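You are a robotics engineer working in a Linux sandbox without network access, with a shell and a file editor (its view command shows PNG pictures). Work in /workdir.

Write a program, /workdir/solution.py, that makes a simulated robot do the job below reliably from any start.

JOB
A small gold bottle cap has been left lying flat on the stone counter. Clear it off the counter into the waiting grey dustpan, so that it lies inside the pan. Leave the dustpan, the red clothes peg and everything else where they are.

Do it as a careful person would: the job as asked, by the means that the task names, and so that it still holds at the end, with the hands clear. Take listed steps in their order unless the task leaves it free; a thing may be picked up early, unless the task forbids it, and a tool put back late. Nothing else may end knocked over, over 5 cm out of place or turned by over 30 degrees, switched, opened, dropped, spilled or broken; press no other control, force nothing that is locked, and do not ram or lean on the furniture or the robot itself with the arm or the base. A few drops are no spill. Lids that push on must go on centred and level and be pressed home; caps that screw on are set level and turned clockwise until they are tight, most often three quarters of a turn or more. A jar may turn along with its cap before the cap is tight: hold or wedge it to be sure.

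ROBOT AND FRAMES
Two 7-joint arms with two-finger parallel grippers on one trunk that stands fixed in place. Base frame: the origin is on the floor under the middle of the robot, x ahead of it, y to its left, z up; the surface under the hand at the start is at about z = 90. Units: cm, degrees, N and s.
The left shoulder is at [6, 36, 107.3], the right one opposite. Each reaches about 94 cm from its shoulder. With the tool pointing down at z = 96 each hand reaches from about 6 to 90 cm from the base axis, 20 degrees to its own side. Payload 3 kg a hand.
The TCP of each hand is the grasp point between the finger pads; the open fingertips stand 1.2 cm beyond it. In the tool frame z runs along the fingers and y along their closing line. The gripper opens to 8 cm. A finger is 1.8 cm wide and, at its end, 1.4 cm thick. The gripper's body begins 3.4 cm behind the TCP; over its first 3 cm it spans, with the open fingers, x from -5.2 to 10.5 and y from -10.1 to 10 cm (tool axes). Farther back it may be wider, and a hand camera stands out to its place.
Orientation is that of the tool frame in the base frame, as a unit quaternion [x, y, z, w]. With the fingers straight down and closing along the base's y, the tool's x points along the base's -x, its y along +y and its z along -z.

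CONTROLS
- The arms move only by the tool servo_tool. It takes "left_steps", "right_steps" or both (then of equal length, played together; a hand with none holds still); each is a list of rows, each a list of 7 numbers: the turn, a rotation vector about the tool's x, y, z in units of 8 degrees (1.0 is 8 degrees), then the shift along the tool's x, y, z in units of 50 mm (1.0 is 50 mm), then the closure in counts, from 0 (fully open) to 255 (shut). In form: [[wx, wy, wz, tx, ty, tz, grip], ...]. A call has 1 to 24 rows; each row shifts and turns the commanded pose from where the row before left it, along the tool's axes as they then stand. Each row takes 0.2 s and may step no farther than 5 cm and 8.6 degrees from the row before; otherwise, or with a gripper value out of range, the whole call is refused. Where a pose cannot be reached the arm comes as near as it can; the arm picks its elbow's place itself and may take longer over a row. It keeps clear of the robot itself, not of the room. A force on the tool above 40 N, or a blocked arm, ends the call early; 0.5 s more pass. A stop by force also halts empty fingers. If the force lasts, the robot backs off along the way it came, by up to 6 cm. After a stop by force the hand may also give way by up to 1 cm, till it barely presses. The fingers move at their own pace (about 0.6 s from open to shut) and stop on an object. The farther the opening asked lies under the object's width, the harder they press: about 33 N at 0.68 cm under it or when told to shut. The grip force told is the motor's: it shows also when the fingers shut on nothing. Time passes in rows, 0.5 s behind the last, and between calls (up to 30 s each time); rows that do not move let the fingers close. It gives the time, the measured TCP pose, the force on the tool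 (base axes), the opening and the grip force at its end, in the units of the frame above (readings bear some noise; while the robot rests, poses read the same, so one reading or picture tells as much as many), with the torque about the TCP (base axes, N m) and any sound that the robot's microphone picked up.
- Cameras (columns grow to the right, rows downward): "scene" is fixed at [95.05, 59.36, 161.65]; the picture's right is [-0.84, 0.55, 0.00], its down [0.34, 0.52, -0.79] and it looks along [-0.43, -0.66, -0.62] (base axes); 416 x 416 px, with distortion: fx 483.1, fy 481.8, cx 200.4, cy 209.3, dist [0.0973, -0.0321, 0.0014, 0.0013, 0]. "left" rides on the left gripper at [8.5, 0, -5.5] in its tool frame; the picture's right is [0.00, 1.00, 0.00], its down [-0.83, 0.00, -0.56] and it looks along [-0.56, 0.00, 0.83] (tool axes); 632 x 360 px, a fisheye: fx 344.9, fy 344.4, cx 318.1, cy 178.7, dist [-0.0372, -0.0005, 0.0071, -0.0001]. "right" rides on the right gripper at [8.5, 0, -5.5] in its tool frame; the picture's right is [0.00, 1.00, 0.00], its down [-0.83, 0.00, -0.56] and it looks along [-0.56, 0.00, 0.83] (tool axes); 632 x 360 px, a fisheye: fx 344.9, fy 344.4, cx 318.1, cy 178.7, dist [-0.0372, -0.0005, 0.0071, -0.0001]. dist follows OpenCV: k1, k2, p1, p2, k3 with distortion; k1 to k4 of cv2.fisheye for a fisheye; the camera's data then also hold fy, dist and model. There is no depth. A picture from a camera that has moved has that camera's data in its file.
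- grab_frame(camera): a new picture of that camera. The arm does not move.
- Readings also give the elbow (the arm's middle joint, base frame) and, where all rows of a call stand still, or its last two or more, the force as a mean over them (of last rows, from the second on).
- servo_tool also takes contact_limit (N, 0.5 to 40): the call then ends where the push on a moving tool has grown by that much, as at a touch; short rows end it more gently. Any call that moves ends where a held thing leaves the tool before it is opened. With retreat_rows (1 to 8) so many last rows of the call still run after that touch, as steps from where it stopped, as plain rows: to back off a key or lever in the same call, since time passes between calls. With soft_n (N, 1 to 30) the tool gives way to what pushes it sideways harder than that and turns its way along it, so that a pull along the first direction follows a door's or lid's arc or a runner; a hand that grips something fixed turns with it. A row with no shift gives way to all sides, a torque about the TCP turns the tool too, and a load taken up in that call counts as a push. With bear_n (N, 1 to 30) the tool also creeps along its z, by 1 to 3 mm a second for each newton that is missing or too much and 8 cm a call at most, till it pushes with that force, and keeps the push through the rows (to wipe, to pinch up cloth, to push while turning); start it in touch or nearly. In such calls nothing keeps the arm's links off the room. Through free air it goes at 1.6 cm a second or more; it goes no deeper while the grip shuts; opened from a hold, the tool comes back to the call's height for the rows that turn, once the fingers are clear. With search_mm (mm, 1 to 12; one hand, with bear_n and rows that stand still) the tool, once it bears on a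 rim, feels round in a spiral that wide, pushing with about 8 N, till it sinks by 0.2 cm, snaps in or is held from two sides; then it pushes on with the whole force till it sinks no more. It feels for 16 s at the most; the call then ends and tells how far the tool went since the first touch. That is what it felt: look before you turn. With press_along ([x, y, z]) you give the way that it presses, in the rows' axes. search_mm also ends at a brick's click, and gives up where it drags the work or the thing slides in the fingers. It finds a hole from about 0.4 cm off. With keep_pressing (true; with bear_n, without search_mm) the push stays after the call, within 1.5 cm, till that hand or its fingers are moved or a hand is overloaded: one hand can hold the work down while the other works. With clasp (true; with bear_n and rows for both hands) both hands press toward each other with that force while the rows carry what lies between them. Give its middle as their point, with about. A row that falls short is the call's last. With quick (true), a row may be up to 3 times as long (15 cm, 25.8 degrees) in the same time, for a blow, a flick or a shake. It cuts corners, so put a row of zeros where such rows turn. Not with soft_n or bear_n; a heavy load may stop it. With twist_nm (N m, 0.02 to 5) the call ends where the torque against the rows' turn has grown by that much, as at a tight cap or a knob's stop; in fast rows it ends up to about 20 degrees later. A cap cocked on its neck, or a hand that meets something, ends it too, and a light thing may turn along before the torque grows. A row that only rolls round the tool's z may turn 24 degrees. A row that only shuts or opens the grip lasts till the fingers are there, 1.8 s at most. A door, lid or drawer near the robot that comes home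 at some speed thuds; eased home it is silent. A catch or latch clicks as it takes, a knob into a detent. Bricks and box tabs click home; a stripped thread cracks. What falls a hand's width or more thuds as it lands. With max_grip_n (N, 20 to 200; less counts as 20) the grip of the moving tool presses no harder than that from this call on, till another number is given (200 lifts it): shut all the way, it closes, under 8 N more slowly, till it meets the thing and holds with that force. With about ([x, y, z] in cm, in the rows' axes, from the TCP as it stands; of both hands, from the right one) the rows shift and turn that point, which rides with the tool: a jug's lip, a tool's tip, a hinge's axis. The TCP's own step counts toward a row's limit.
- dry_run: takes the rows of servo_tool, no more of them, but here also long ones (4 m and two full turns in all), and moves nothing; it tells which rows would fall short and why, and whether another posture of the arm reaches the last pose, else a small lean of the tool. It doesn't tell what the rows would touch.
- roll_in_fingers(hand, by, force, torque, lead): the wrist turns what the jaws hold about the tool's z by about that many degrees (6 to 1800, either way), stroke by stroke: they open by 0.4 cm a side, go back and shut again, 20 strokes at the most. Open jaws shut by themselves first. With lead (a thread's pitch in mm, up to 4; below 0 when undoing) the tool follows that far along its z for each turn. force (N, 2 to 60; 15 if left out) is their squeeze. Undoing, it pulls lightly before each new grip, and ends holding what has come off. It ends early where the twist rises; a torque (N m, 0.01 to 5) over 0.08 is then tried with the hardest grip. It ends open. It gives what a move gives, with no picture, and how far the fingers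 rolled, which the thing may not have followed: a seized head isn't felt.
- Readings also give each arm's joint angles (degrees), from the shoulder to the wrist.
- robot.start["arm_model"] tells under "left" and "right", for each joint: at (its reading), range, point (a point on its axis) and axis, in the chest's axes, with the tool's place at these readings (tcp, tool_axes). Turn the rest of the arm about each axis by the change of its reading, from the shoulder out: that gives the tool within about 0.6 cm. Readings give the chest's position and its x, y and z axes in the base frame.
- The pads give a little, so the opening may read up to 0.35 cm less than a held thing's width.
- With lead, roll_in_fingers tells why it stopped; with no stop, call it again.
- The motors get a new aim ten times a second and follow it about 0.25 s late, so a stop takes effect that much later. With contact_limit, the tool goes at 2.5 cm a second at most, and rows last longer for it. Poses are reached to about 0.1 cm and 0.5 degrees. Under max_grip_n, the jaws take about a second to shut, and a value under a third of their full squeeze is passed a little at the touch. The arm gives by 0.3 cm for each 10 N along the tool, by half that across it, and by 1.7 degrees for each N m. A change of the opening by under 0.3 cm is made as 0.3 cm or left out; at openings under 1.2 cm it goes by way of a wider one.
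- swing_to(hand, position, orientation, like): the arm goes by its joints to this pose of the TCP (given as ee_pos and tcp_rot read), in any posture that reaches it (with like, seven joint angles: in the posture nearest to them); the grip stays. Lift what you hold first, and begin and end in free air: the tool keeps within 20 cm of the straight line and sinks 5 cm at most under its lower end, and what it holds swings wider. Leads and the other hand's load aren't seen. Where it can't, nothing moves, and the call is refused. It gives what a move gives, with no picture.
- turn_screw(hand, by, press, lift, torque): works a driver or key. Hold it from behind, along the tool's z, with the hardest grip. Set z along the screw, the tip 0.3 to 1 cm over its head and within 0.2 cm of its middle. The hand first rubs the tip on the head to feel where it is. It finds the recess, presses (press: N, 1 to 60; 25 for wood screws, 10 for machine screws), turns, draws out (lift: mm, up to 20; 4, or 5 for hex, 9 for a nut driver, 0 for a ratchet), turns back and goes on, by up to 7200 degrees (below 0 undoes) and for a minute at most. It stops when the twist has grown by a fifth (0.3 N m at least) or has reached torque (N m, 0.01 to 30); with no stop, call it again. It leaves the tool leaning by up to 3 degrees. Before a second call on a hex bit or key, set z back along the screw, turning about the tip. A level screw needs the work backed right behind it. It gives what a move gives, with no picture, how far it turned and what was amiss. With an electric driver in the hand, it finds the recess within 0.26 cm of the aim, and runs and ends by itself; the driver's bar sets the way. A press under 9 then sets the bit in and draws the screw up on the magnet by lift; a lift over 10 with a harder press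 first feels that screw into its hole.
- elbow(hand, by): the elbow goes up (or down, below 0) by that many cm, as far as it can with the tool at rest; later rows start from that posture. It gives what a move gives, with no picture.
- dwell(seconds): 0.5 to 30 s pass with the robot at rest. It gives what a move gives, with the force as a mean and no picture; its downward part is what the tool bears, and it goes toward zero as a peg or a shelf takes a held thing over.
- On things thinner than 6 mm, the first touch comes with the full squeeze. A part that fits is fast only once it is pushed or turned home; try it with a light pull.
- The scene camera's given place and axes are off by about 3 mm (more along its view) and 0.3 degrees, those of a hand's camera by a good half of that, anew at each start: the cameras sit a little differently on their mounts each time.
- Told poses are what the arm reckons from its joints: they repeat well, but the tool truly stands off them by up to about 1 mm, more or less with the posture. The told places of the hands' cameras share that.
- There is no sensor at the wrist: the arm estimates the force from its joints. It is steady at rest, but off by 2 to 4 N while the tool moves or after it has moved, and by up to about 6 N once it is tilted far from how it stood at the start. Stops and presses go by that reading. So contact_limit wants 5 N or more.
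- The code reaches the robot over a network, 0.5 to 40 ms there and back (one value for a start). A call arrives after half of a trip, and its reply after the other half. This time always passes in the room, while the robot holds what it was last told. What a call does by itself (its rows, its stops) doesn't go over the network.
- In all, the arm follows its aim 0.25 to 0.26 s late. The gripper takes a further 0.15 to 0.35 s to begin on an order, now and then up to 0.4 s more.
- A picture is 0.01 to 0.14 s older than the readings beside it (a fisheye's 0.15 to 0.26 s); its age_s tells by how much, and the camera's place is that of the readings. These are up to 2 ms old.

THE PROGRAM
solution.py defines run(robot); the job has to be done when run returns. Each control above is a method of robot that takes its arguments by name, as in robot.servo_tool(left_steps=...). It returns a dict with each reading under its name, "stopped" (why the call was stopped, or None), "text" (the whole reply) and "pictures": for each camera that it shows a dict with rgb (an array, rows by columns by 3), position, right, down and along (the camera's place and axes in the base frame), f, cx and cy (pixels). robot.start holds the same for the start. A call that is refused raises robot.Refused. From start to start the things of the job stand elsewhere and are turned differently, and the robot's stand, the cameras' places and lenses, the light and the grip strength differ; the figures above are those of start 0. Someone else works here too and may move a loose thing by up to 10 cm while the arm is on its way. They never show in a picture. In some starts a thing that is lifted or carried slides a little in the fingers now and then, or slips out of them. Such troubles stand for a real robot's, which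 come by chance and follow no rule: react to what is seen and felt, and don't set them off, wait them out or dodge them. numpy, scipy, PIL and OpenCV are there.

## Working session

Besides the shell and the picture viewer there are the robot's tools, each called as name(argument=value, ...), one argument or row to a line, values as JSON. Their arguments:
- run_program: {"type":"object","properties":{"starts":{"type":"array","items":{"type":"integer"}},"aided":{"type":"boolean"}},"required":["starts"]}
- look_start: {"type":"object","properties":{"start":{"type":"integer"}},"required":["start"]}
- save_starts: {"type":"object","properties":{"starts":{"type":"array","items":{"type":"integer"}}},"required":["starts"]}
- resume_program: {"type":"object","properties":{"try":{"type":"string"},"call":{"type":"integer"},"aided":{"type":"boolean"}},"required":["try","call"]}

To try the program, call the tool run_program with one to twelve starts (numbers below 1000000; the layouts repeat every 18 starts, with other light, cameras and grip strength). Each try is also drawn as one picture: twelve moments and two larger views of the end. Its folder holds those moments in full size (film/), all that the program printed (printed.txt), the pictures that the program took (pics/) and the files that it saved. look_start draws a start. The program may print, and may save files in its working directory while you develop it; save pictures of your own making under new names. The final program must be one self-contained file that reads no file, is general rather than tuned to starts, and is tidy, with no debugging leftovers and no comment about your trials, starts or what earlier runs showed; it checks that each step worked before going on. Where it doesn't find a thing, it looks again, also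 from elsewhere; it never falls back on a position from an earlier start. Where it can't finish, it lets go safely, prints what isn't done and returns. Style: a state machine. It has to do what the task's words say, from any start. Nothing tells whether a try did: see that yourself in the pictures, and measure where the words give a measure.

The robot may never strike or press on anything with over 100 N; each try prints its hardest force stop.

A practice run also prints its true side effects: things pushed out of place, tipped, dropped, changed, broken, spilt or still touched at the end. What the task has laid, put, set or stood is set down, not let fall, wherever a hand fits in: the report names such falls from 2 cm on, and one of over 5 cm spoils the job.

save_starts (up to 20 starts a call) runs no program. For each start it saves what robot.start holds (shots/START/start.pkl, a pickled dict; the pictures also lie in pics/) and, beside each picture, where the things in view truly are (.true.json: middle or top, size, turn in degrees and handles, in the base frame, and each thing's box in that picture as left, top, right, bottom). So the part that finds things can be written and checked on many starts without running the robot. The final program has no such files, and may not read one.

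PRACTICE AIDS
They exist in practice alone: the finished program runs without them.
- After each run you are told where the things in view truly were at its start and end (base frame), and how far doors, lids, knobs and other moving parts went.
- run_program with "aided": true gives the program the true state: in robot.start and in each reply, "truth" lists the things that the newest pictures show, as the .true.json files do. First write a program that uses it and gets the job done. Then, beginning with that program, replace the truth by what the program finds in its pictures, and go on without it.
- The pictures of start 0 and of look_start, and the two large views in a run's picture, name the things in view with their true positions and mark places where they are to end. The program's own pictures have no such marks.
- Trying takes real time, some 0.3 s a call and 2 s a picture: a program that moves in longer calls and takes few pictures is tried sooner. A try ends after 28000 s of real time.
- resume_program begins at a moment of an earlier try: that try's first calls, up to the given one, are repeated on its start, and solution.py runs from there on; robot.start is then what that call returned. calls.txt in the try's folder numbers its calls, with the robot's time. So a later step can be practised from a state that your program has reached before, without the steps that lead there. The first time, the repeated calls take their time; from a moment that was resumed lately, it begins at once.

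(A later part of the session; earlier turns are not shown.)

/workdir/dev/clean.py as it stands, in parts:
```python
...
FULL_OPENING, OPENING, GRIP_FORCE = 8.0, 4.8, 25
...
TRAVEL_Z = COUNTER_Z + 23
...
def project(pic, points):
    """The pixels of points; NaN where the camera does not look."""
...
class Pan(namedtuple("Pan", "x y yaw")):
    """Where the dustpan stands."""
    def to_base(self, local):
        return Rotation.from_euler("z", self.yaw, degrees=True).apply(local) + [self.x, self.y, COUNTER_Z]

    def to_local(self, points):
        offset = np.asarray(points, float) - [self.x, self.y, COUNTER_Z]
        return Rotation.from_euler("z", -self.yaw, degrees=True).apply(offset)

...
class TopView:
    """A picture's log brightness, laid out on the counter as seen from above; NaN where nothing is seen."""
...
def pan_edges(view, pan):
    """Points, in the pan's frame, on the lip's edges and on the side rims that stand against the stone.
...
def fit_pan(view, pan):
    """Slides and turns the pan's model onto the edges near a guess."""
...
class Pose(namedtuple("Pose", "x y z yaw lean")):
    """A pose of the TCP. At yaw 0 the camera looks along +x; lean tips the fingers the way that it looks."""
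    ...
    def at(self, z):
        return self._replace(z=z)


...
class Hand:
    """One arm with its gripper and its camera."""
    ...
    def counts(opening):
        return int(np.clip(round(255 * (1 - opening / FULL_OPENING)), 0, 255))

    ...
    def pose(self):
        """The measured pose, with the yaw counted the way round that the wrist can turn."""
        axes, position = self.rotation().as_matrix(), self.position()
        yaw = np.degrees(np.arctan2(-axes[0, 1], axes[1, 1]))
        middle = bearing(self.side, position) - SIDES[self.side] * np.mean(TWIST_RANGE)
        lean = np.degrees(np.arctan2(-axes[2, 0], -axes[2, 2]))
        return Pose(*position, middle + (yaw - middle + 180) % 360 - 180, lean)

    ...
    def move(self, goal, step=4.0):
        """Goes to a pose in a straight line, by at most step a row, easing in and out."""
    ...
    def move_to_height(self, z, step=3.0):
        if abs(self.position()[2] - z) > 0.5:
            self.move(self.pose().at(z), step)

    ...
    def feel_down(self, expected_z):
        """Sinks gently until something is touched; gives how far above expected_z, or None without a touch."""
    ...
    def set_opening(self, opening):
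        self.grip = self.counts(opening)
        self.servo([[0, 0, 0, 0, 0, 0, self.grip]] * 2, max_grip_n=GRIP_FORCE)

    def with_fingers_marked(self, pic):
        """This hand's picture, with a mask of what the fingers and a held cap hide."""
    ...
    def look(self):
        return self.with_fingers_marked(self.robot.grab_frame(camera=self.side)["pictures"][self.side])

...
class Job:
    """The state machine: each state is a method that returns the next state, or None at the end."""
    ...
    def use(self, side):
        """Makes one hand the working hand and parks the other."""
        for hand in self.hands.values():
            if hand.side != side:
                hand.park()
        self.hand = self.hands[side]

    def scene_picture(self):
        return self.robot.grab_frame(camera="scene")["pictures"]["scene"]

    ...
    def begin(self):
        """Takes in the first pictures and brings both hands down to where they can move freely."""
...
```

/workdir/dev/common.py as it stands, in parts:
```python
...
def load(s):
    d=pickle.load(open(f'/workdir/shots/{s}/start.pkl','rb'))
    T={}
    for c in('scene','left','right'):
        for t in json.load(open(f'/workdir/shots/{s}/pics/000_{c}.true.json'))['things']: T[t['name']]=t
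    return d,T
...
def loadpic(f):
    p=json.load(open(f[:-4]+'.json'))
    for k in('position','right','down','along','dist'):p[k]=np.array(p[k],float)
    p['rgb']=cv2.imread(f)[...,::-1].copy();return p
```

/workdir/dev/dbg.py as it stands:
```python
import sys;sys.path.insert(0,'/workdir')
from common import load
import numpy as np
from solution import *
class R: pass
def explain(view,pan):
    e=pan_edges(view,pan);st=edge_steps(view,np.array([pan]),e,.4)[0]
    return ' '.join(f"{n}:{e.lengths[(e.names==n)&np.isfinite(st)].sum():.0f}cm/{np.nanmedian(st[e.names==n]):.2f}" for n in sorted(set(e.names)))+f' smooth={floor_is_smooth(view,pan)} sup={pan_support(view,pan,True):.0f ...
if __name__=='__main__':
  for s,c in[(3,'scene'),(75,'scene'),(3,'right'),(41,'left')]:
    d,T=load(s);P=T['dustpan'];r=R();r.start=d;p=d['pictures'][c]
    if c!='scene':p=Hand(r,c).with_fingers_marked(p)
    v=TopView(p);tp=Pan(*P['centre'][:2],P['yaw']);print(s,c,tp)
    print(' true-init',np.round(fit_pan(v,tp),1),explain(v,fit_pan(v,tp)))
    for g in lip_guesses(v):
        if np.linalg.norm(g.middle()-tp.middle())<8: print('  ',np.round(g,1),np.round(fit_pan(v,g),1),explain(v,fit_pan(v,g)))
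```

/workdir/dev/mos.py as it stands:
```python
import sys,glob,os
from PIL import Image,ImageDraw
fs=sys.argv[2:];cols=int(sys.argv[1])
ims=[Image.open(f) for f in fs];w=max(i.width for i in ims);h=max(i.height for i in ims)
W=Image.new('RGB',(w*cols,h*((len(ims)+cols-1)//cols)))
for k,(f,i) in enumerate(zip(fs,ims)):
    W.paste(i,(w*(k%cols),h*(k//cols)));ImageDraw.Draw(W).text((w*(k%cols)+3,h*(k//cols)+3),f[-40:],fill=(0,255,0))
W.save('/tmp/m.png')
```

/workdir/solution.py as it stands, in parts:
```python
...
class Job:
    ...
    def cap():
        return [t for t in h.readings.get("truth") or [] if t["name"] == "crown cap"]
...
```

View /tmp/m.png

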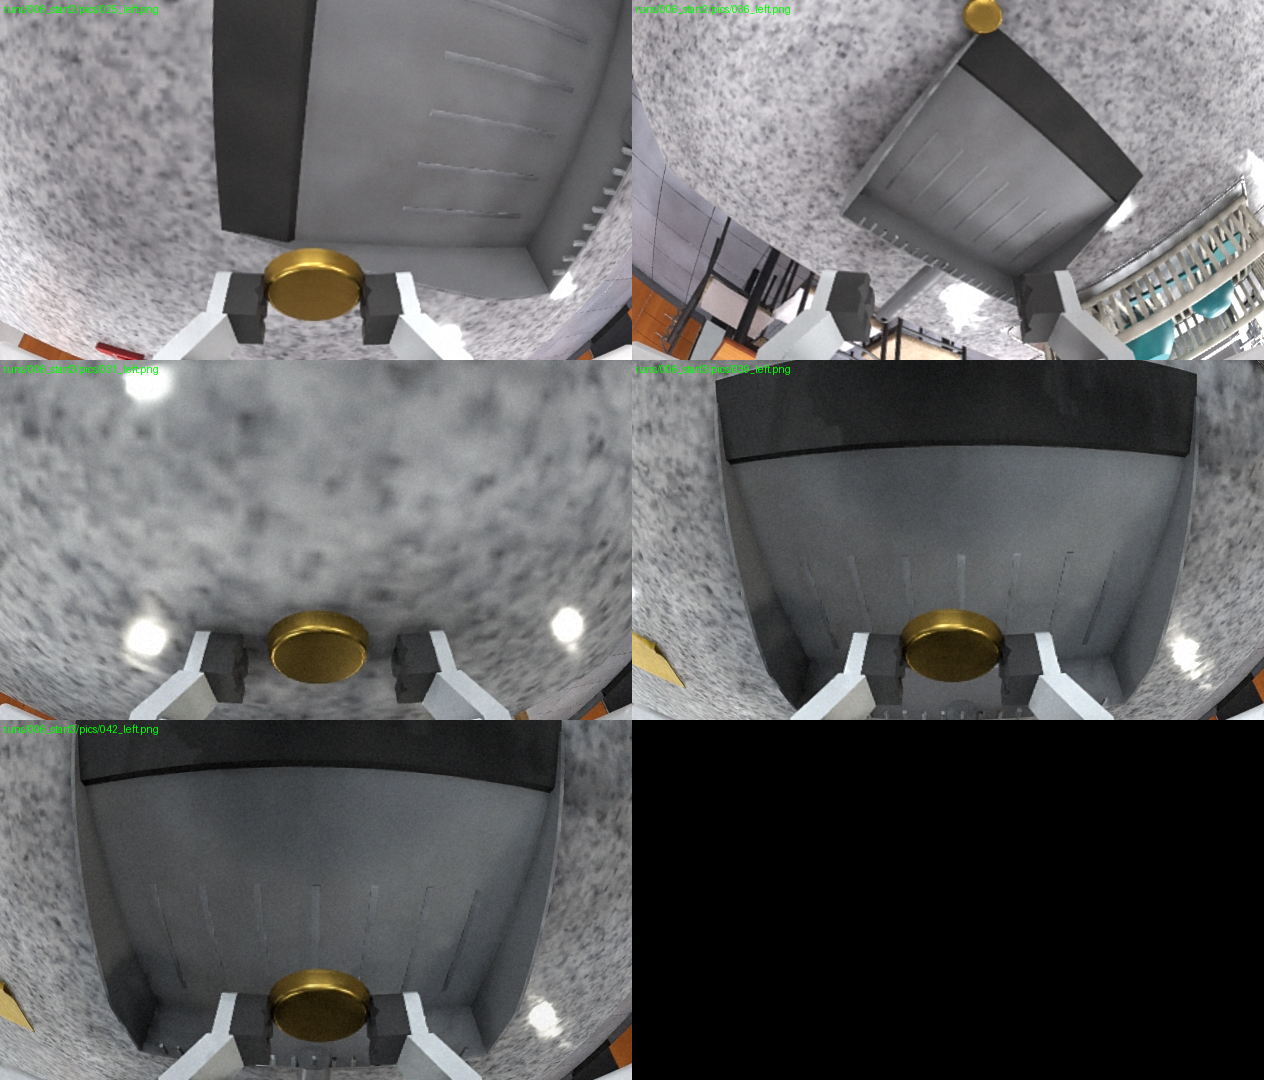

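```bash
cd /workdir && cp dev/clean.py solution.py && cat > dev/dbg2.py <<'EOF'
import sys;sys.path.insert(0,'/workdir');sys.path.insert(0,'/workdir/dev')
from common import loadpic
from dbg import explain
import numpy as np, cv2
from solution import *
def marked(p,opening=3.1,held=True):
    # the tool pose from the camera's
    along,right,down=p['along'],p['right'],p['down']
    Rc=np.array([right,down,along]).T
    Rt=np.array([[0,1,0],[-0.83,0,-0.56],[-0.56,0,0.83]]).T
    U,_,V=np.linalg.svd(Rc@np.linalg.inv(Rt));R=Rotation.from_matrix(U@V)
    pos=p['position']-R.apply([8.5,0,-5.5])
    class Rb: start={'left_opening':opening,'left_ee_pos':pos,'left_tcp_rot':R.as_quat()}
    h=Hand(Rb,'left');h.grip=255 if held else 100
    return h.with_fingers_marked(p)
def draw(p,pan,out):
    im=cv2.resize(p['rgb'][...,::-1].copy(),None,fx=2,fy=2)
    v=TopView(p);e=pan_edges(v,pan)
    if 'hidden' in p: im[cv2.resize(p['hidden'].astype(np.uint8),None,fx=2,fy=2)>0,0]=255
    for q in project(p,pan.to_base(e.points)):
        if np.isfinite(q).all():cv2.circle(im,tuple((q*2+.5).astype(int).tolist()),2,(0,0,255),-1)
    cv2.imwrite(out,im)
if __name__=='__main__':
    for k,(f,t) in enumerate([('006_start2/pics/025_left',(83,-7.8,94)),('006_start3/pics/039_left',(68.6,7.8,11)),('006_start3/pics/042_left',(68.6,7.8,11))]):
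        p=marked(loadpic(f'/workdir/runs/{f}.png'));v=TopView(p);tp=Pan(*t)
        fp=fit_pan(v,tp);print(f,np.round(fp,2),explain(v,fp));print('   true',explain(v,tp))
        draw(p,tp,f'/tmp/d{k}.png')
EOF
python3 dev/dbg2.py; python3 dev/mos.py 1 /tmp/d0.png /tmp/d1.png
```

```text
006_start2/pics/025_left [83.28 -7.55 94.98] end:1cm/0.92 front:13cm/0.87 inner:11cm/0.68 side:5cm/0.28 smooth=True sup=0/0
   true end:1cm/0.93 front:13cm/0.82 inner:11cm/0.68 side:4cm/0.12 smooth=True sup=0/0
006_start3/pics/039_left [68.32  7.51 11.4 ] end:9cm/0.71 front:1cm/0.57 inner:21cm/0.77 side:24cm/0.15 smooth=True sup=0/35
   true end:9cm/0.77 front:0cm/nan inner:21cm/0.58 side:25cm/0.10 smooth=True sup=0/29
006_start3/pics/042_left [68.31  7.26 11.92] end:6cm/0.68 front:0cm/nan inner:21cm/0.84 side:28cm/0.19 smooth=True sup=0/34
   true end:5cm/0.66 front:0cm/nan inner:21cm/0.32 side:28cm/0.11 smooth=True sup=0/0/workdir/dev/dbg.py:8: RuntimeWarning: All-NaN slice encountered
  return ' '.join(f"{n}:{e.lengths[(e.names==n)&np.isfinite(st)].sum():.0f}cm/{np.nanmedian(st[e.names==n]):.2f}" for n in sorted(set(e.names)))+f' smooth={floor_is_smooth(view,pan)} sup={pan_support(view,pan,True):.0f}/{pan_support(view,pan,False):.0f}'
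```

View /tmp/m.png

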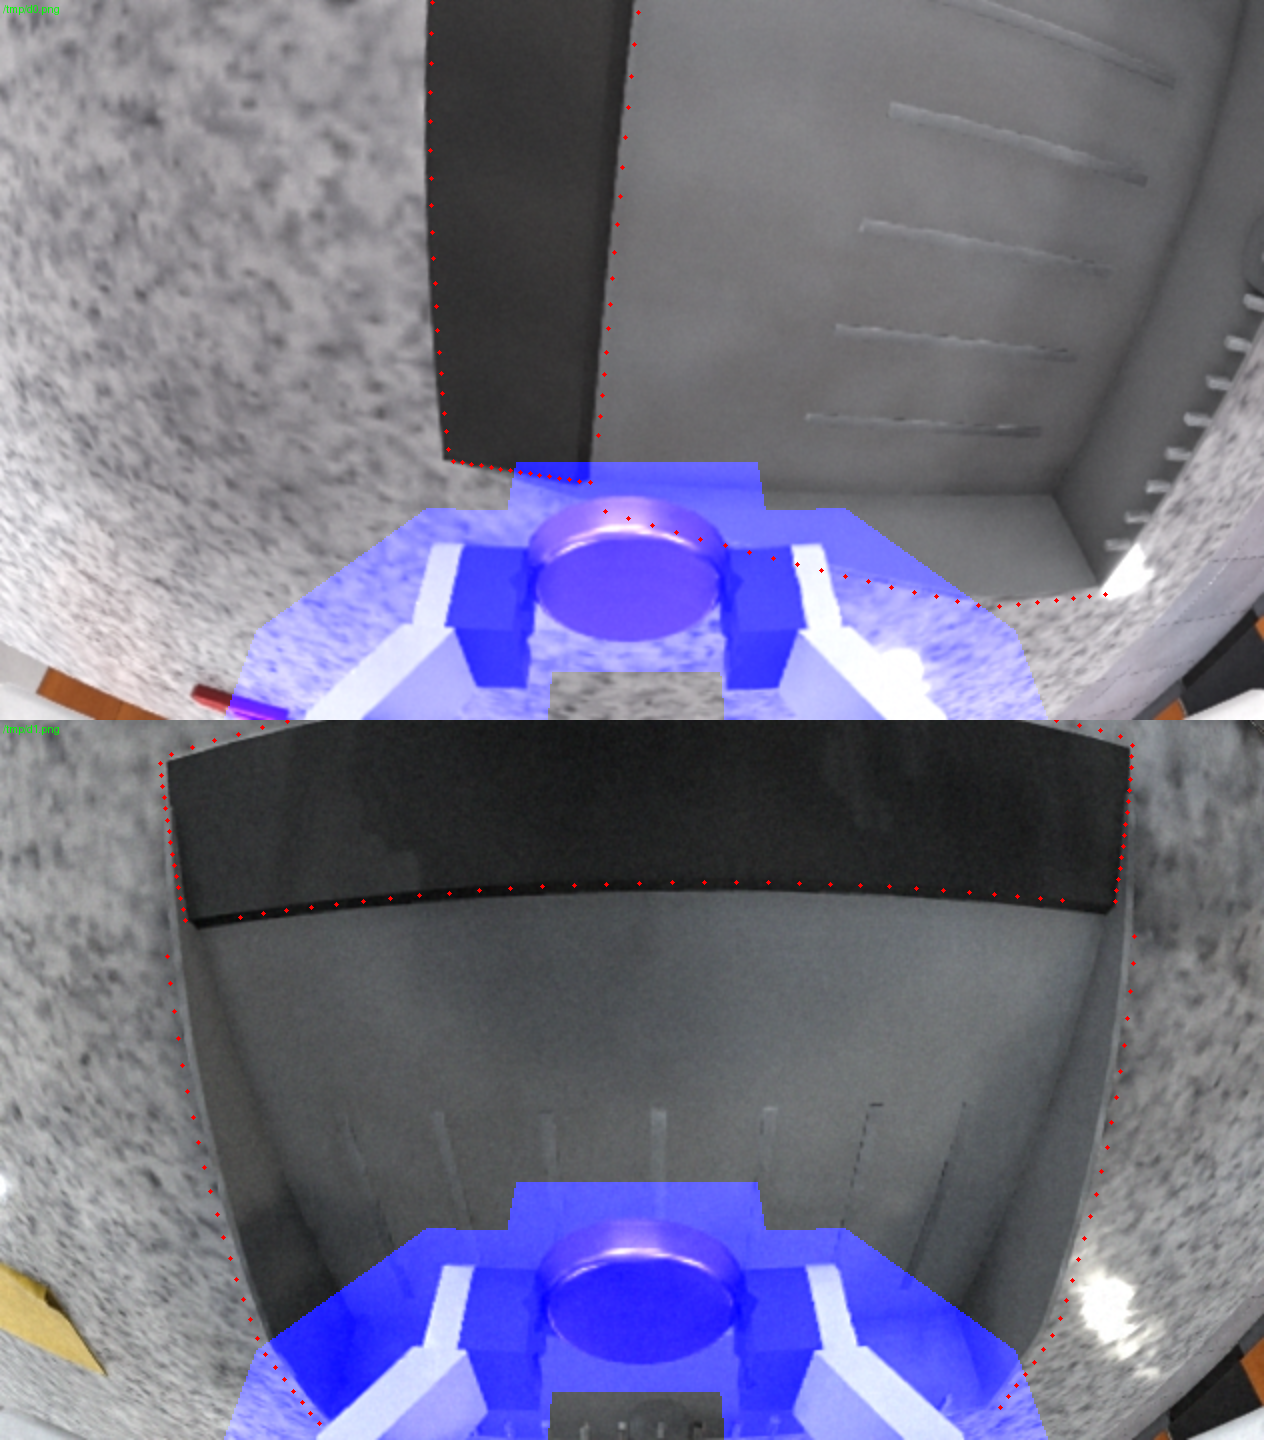

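```bash
cd /workdir && cat > dev/probe_fall.txt <<'EOF'


def run(robot):
    h = Hand(robot, "right")
    print(h.pose())
    h.set_opening(OPENING)
    h.readings = robot.dwell(seconds=2.0)
    h.move_to_height(TRAVEL_Z)
    h.look()
EOF
cat dev/clean.py dev/probe_fall.txt > solution.py
```

```text
(no output)
```

resume_program(
  try="006_start4",
  call=22,
  aided=true,
)

```text
start 4: the program ran to its end; ended at 35 s after 4 calls; force stops 0; side effects: none; picture: runs/010_start4/film.png
truly, at the start (base frame, cm): crown cap middle [39.7, 15.2, 90.3], turned -154.0 degrees; dustpan middle [65.9, -15.4, 93.2], turned -178.0 degrees; peg jaw middle [44.5, 18.4, 90.5], turned to -0.0 degrees (shut 0.0, open 18.0); clothes peg middle [45.6, 18.2, 90.5], turned -90.0 degrees
truly, at the end (base frame, cm): crown cap middle [57.8, -15.5, 90.7], turned -155.0 degrees; dustpan middle [65.9, -15.4, 93.2], turned -178.0 degrees; peg jaw middle [44.5, 18.4, 90.5], turned to -0.0 degrees (shut 0.0, open 18.0); clothes peg middle [45.6, 18.2, 90.5], turned -90.0 degrees; wiping cloth middle [61.4, 55.0, 90.1], its own corners [[56.6, 65.1, 90.1], [56.4, 45.3, 90.1], [56.9, 45.0, 90.3], [56.7, 64.9, 90.4]], 53% lying open
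truly, parts that move: peg jaw turns from 0 (shut) to 18 (open) degrees: -0 at the start, -0 to -0 on the way, -0 at the end
Pose(x=np.float64(57.48), y=np.float64(-15.53), z=np.float64(99.62), yaw=np.float64(1.489938040863649), lean=np.float64(0.3452053019647687))
```

```bash
cd /workdir && cat > dev/probe_body.txt <<'EOF'


def run(robot):
    np.set_printoptions(precision=2, suppress=True)
    job = Job(robot)
    job.begin(); job.use("right")
    h = job.hand
    t = [t for t in robot.start["truth"] if t["name"] == "dustpan"][0]
    pan = Pan(*t["centre"][:2], t["yaw"])
    h.grip = h.counts(OPENING)
    for yaw in (pan.yaw - 90, pan.yaw + 90):
        for d in (7, 5.5, 4.5, 3.6, 3.0, 2.6, 2.2, 1.8, 1.4):
            p = pan.to_base([-1.5, 12.2 + d, 0])
            pose = Pose(p[0], p[1], 91.2, yaw, 0)
            if d == 7:
                h.move_to_height(104); h.move(pose.at(104))
            h.move(pose.at(93.0))
            e = h.feel_down(91.2)
            print(f"yaw {yaw:.0f} d {d} early {e:.2f}", h.readings["right_moment"])
            if d == 2.2:
                job.scene_picture(); h.look()
            h.move(pose.at(93.0))
    h.move_to_height(104)
EOF
cat dev/clean.py dev/probe_body.txt > solution.py
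```

```text
(no output)
```

run_program(
  starts=[5],
  aided=true,
)

```text
start 5: the program ran to its end; ended at 118 s after 68 calls; force stops 0; side effects: none; picture: runs/011_start5/film.png
truly, at the start (base frame, cm): crown cap middle [33.3, -6.2, 90.3], turned 132.0 degrees; dustpan middle [74.1, -6.1, 93.2], turned 104.0 degrees; peg jaw middle [38.5, 18.2, 90.5], turned to -0.0 degrees (shut 0.0, open 18.0); clothes peg middle [39.6, 18.0, 90.5], turned -90.0 degrees
truly, at the end (base frame, cm): crown cap middle [33.3, -6.2, 90.3], turned 132.0 degrees; dustpan middle [74.1, -6.1, 93.2], turned 104.0 degrees; wiping cloth middle [51.4, 45.0, 90.1], its own corners [[46.6, 55.1, 90.1], [46.4, 35.3, 90.1], [46.9, 35.0, 90.3], [46.7, 54.9, 90.4]], 53% lying open; peg jaw middle [38.5, 18.2, 90.5], turned to -0.0 degrees (shut 0.0, open 18.0); clothes peg middle [39.6, 18.0, 90.5], turned -90.0 degrees; milk jug middle [60.7, 44.0, 96.0], turned 0.0 degrees; strawberry middle [57.5, 61.4, 91.7], turned -91.0 degrees; cutlery tub middle [99.8, -16.0, 99.8], turned -94.0 degrees; fruit dish middle [59.0, 61.0, 92.1], turned -90.0 degrees; strawberry middle [60.7, 61.0, 92.0], turned -90.0 degrees
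truly, parts that move: peg jaw turns from 0 (shut) to 18 (open) degrees: -0 at the start, -0 to -0 on the way, -0 at the end
yaw 14 d 7 early 0.08 [-0.21, -0.01, 0.09]
yaw 14 d 5.5 early 0.08 [-0.36, 0.02, 0.08]
yaw 14 d 4.5 early 0.07 [-0.21, 0.07, 0.13]
yaw 14 d 3.6 early 0.06 [-0.3, -0.09, 0.06]
yaw 14 d 3.0 early 0.05 [-0.08, 0.12, 0.22]
yaw 14 d 2.6 early 0.07 [-0.12, -0.12, 0.17]
yaw 14 d 2.2 early 0.06 [-0.04, -0.06, 0.21]
yaw 14 d 1.8 early 0.05 [-0.11, 0.16, 0.09]
yaw 14 d 1.4 early 0.22 [-0.04, 0.08, 0.01]
yaw 194 d 7 early 0.07 [-0.15, -0.06, 0.16]
yaw 194 d 5.5 early 0.06 [-0.24, 0.07, 0.19]
yaw 194 d 4.5 early 0.04 [-0.09, 0.12, 0.2]
yaw 194 d 3.6 early 0.06 [-0.03, -0.13, 0.17]
yaw 194 d 3.0 early 0.08 [-0.13, -0.01, 0.03]
yaw 194 d 2.6 early 0.08 [-0.05, 0.2, 0.17]
yaw 194 d 2.2 early 0.08 [0.03, -0.01, 0.15]
yaw 194 d 1.8 early 0.10 [-0.18, -0.07, 0.1]
yaw 194 d 1.4 early 0.20 [-0.04, 0.05, -0.01]
```

```bash
cd /workdir && cat > dev/probe_body.txt <<'EOF'


def run(robot):
    np.set_printoptions(precision=2, suppress=True)
    job = Job(robot)
    job.begin(); job.use("right")
    h = job.hand
    t = [t for t in robot.start["truth"] if t["name"] == "dustpan"][0]
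    pan = Pan(*t["centre"][:2], t["yaw"])
    h.grip = h.counts(OPENING)
    yaw = pan.yaw + 90
    for k, d in enumerate((11.5, 10.5, 9.5, 8.7, 8, 7.3)):
        p = pan.to_base([-1.5, 12.2 + d, 0])
        pose = Pose(p[0], p[1], 91.2, yaw, 0)
        if k == 0:
            h.move(pose.at(104))
        h.move(pose.at(93.0))
        e = h.feel_down(91.2)
        print(f"yaw {yaw:.0f} d {d} early {e:.2f}", h.readings["right_moment"])
        h.move(pose.at(93.0))
    h.move_to_height(104)
    h.grip = 240
    for k, u in enumerate((20, 18.4, 17.6, 17, 16, 15, 14.2, 13.4, 12.6, 11.8, 11.2, 10, 7, 4, 1)):
        p = pan.to_base([u, 3, 0])
        pose = Pose(p[0], p[1], 91.2, pan.yaw, 0)
        if k == 0:
            h.move(pose.at(104))
        h.move(pose.at(93.0))
        e = h.feel_down(91.2)
        print(f"u {u} early {e:.2f}")
        h.move(pose.at(93.0))
    h.move_to_height(104)
EOF
cat dev/clean.py dev/probe_body.txt > solution.py
cat > dev/layouts.py <<'EOF'
import sys;sys.path.insert(0,'/workdir')
from common import load
import numpy as np
from solution import *
for s in range(18):
    d,T=load(s);P=T['dustpan'];pan=Pan(*P['centre'][:2],P['yaw']);cap=T['crown cap']['centre']
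    print(s,np.array(pan),cap[:2],pan.to_local(cap)[:2].round(1),'peg',T.get('clothes peg',{}).get('centre'))
EOF
python3 dev/layouts.py
```

```text
0 [70.5 13.8  7. ] [39.0, -11.7] [-34.4 -21.5] peg [40.6, 17.0, 90.5]
1 [ 60.6  -3.  126. ] [35.7, -15.5] [ 4.5 27.5] peg [35.6, 16.0, 90.5]
2 [83.  -7.8 94. ] [48.7, 11.2] [21.3 32.9] peg [45.9, 23.0, 90.5]
3 [68.6  7.8 11. ] [38.7, -5.2] [-31.8  -7.1] peg [35.6, 11.8, 90.5]
4 [  65.9  -15.4 -178. ] [39.7, 15.2] [ 25.1 -31.5] peg [45.6, 18.2, 90.5]
5 [ 74.1  -6.1 104. ] [33.3, -6.2] [ 9.8 39.6] peg [39.6, 18.0, 90.5]
6 [ 69.1 -10.5 138. ] [43.6, -13.0] [17.3 18.9] peg [40.6, -4.3, 90.5]
7 [ 77.6  -4.  138. ] [40.6, 2.0] [31.5 20.3] peg [48.9, 13.0, 90.5]
8 [ 64.2 -27.1 167. ] [36.3, -12.7] [30.4 -7.8] peg [40.6, 3.9, 90.5]
9 [ 54.  -17.4   3. ] [38.4, -0.7] [-14.7  17.5] peg [37.7, 23.0, 90.5]
10 [  80.3   14.3 -149. ] [44.3, -9.3] [43.   1.7] peg [50.6, 10.6, 90.5]
11 [  59.    -0.6 -107. ] [38.3, -17.1] [ 21.8 -15. ] peg [38.5, 13.0, 90.5]
12 [ 59.8 -10.2  43. ] [33.0, -6.8] [-17.3  20.8] peg [35.6, 14.9, 90.5]
13 [ 59.1 -25.6 135. ] [31.6, -17.7] [25.  13.9] peg [35.6, 1.7, 90.5]
14 [ 71.1   0.2 -80. ] [37.6, 11.0] [-16.5 -31.1] peg [35.6, 32.5, 90.5]
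15 [ 71.5  -7.7 137. ] [42.7, 14.9] [36.5  3.1] peg [37.5, 23.0, 90.5]
16 [ 52.6 -10.8 -15. ] [43.1, 8.6] [-14.2  16.3] peg [40.6, 16.0, 90.5]
17 [  79.    16.1 -164. ] [40.1, -5.9] [43.5 10.4] peg [45.6, 27.2, 90.5]
```

run_program(
  starts=[5],
  aided=true,
)

```text
start 5: the program ran to its end; ended at 143 s after 83 calls; force stops 2, the hardest at 40 N; side effects: none; picture: runs/012_start5/film.png
truly, at the start (base frame, cm): crown cap middle [33.3, -6.2, 90.3], turned 132.0 degrees; dustpan middle [74.1, -6.1, 93.2], turned 104.0 degrees; peg jaw middle [38.5, 18.2, 90.5], turned to -0.0 degrees (shut 0.0, open 18.0); clothes peg middle [39.6, 18.0, 90.5], turned -90.0 degrees
truly, at the end (base frame, cm): crown cap middle [33.3, -6.2, 90.3], turned 132.0 degrees; dustpan middle [74.1, -6.1, 93.2], turned 104.0 degrees; cutlery tub middle [99.8, -16.0, 99.8], turned -94.0 degrees; wiping cloth middle [51.4, 45.0, 90.1], its own corners [[46.6, 55.1, 90.1], [46.4, 35.3, 90.1], [46.9, 35.0, 90.3], [46.7, 54.9, 90.4]], 53% lying open; spatula middle [101.9, 2.8, 91.8], turned -14.0 degrees; peg jaw middle [38.5, 18.2, 90.5], turned to -0.0 degrees (shut 0.0, open 18.0); clothes peg middle [39.6, 18.0, 90.5], turned -90.0 degrees; milk jug middle [60.7, 44.0, 96.0], turned 0.0 degrees; dish rack middle [107.5, -3.5, 95.1], turned -94.0 degrees; strawberry middle [57.5, 61.4, 91.7], turned -91.0 degrees; fruit dish middle [59.0, 61.0, 92.1], turned -90.0 degrees; strawberry middle [60.7, 61.0, 92.0], turned -90.0 degrees; plastic bowl middle [112.9, -9.9, 95.3], turned -94.0 degrees
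truly, parts that move: peg jaw turns from 0 (shut) to 18 (open) degrees: -0 at the start, -0 to -0 on the way, -0 at the end
yaw 194 d 11.5 early 0.05 [-0.21, 0.3, -0.02]
yaw 194 d 10.5 early 0.05 [-0.1, 0.21, 0.05]
yaw 194 d 9.5 early 0.07 [-0.09, 0.06, 0.12]
yaw 194 d 8.7 early 0.08 [0.15, -0.08, 0.1]
yaw 194 d 8 early 0.06 [-0.16, 0.0, 0.16]
yaw 194 d 7.3 early 0.07 [-0.18, -0.03, 0.04]
u 20 early 0.08
u 18.4 early 0.08
u 17.6 early 0.19
u 17 early 0.28
u 16 early 0.46
u 15 early 0.61
u 14.2 early 0.74
u 13.4 early 0.81
u 12.6 early 0.81
u 11.8 early 0.63
u 11.2 early 0.50
u 10 early 0.48
u 7 early 0.47
u 4 early 0.42
u 1 early 0.42
```

```bash
cd /workdir && cat dev/clean.py dev/probe_body.txt dev/trace.txt > solution.py && sed -i 's/        if r and "changed by as much" not in r: print("    stop:", r, self.position(), self.opening())/        if r and "changed by as much" not in r: print("    stop:", r, self.position(), self.opening(), self.readings[self.side + "_ft_force"])/' solution.py && tail -8 solution.py
```

```text
                c = np.array(t["centre"])
                if t["name"] in last and np.linalg.norm(c - last[t["name"]]) > .5 and not (t["name"] == "crown cap" and self.holds_cap()):
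                    print("    TRUTH", self.readings["time"], t["name"], last[t["name"]], "->", c)
                last[t["name"]] = c
        if r and "changed by as much" not in r: print("    stop:", r, self.position(), self.opening(), self.readings[self.side + "_ft_force"])
        return r
    Hand.servo = servo
_trace()
```

run_program(
  starts=[5],
  aided=true,
)

```text
start 5: the program ran to its end; ended at 143 s after 84 calls; force stops 1, the hardest at 40 N; side effects: none; picture: runs/013_start5/film.png
truly, at the start (base frame, cm): crown cap middle [33.3, -6.2, 90.3], turned 132.0 degrees; dustpan middle [74.1, -6.1, 93.2], turned 104.0 degrees; peg jaw middle [38.5, 18.2, 90.5], turned to -0.0 degrees (shut 0.0, open 18.0); clothes peg middle [39.6, 18.0, 90.5], turned -90.0 degrees
truly, at the end (base frame, cm): crown cap middle [33.3, -6.2, 90.3], turned 132.0 degrees; dustpan middle [74.1, -6.1, 93.2], turned 104.0 degrees; cutlery tub middle [99.8, -16.0, 99.8], turned -94.0 degrees; wiping cloth middle [51.4, 45.0, 90.1], its own corners [[46.6, 55.1, 90.1], [46.4, 35.3, 90.1], [46.9, 35.0, 90.3], [46.7, 54.9, 90.4]], 53% lying open; spatula middle [101.9, 2.8, 91.8], turned -14.0 degrees; peg jaw middle [38.5, 18.2, 90.5], turned to -0.0 degrees (shut 0.0, open 18.0); clothes peg middle [39.6, 18.0, 90.5], turned -90.0 degrees; milk jug middle [60.7, 44.0, 96.0], turned 0.0 degrees; dish rack middle [107.5, -3.5, 95.1], turned -94.0 degrees; strawberry middle [57.5, 61.4, 91.7], turned -91.0 degrees; fruit dish middle [59.0, 61.0, 92.1], turned -90.0 degrees; strawberry middle [60.7, 61.0, 92.0], turned -90.0 degrees; plastic bowl middle [112.9, -9.9, 95.3], turned -94.0 degrees
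truly, parts that move: peg jaw turns from 0 (shut) to 18 (open) degrees: -0 at the start, -0 to -0 on the way, -0 at the end
[3.4] begin -> choose_hand right at=[ 57.39 -37.43 112.98   0.    -0.  ] o=8.0 cap=[33.21 -6.44] pan=[ 74.3   -6.43 104.35]
    touch early 0.06
yaw 194 d 11.5 early 0.06 [-0.19, 0.07, 0.1]
    touch early 0.06
yaw 194 d 10.5 early 0.06 [-0.05, 0.06, 0.11]
    touch early 0.07
yaw 194 d 9.5 early 0.07 [0.09, -0.1, 0.18]
    touch early 0.06
yaw 194 d 8.7 early 0.06 [-0.1, 0.08, 0.05]
    touch early 0.05
yaw 194 d 8 early 0.05 [-0.08, 0.06, 0.15]
    touch early 0.07
yaw 194 d 7.3 early 0.07 [-0.1, 0.01, 0.15]
    touch early 0.08
u 20 early 0.08
    touch early 0.09
u 18.4 early 0.09
    touch early 0.16
u 17.6 early 0.16
    touch early 0.29
u 17 early 0.29
    stop: stopped in row 2 (right hand): the force on the tool passed its limit at 40 N (the readings are from after the stop); the commanded pose is now the measured one [67.31  8.67 91.66] 0.6 [3.4, -0.7, 1.3]
    touch early 0.46
u 16 early 0.46
    touch early 0.6
u 15 early 0.60
    touch early 0.73
u 14.2 early 0.73
    touch early 0.8
u 13.4 early 0.80
    touch early 0.82
u 12.6 early 0.82
    touch early 0.67
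u 11.8 early 0.67
    touch early 0.51
u 11.2 early 0.51
    touch early 0.52
u 10 early 0.52
    touch early 0.48
u 7 early 0.48
    touch early 0.45
u 4 early 0.45
    touch early 0.42
u 1 early 0.42
```

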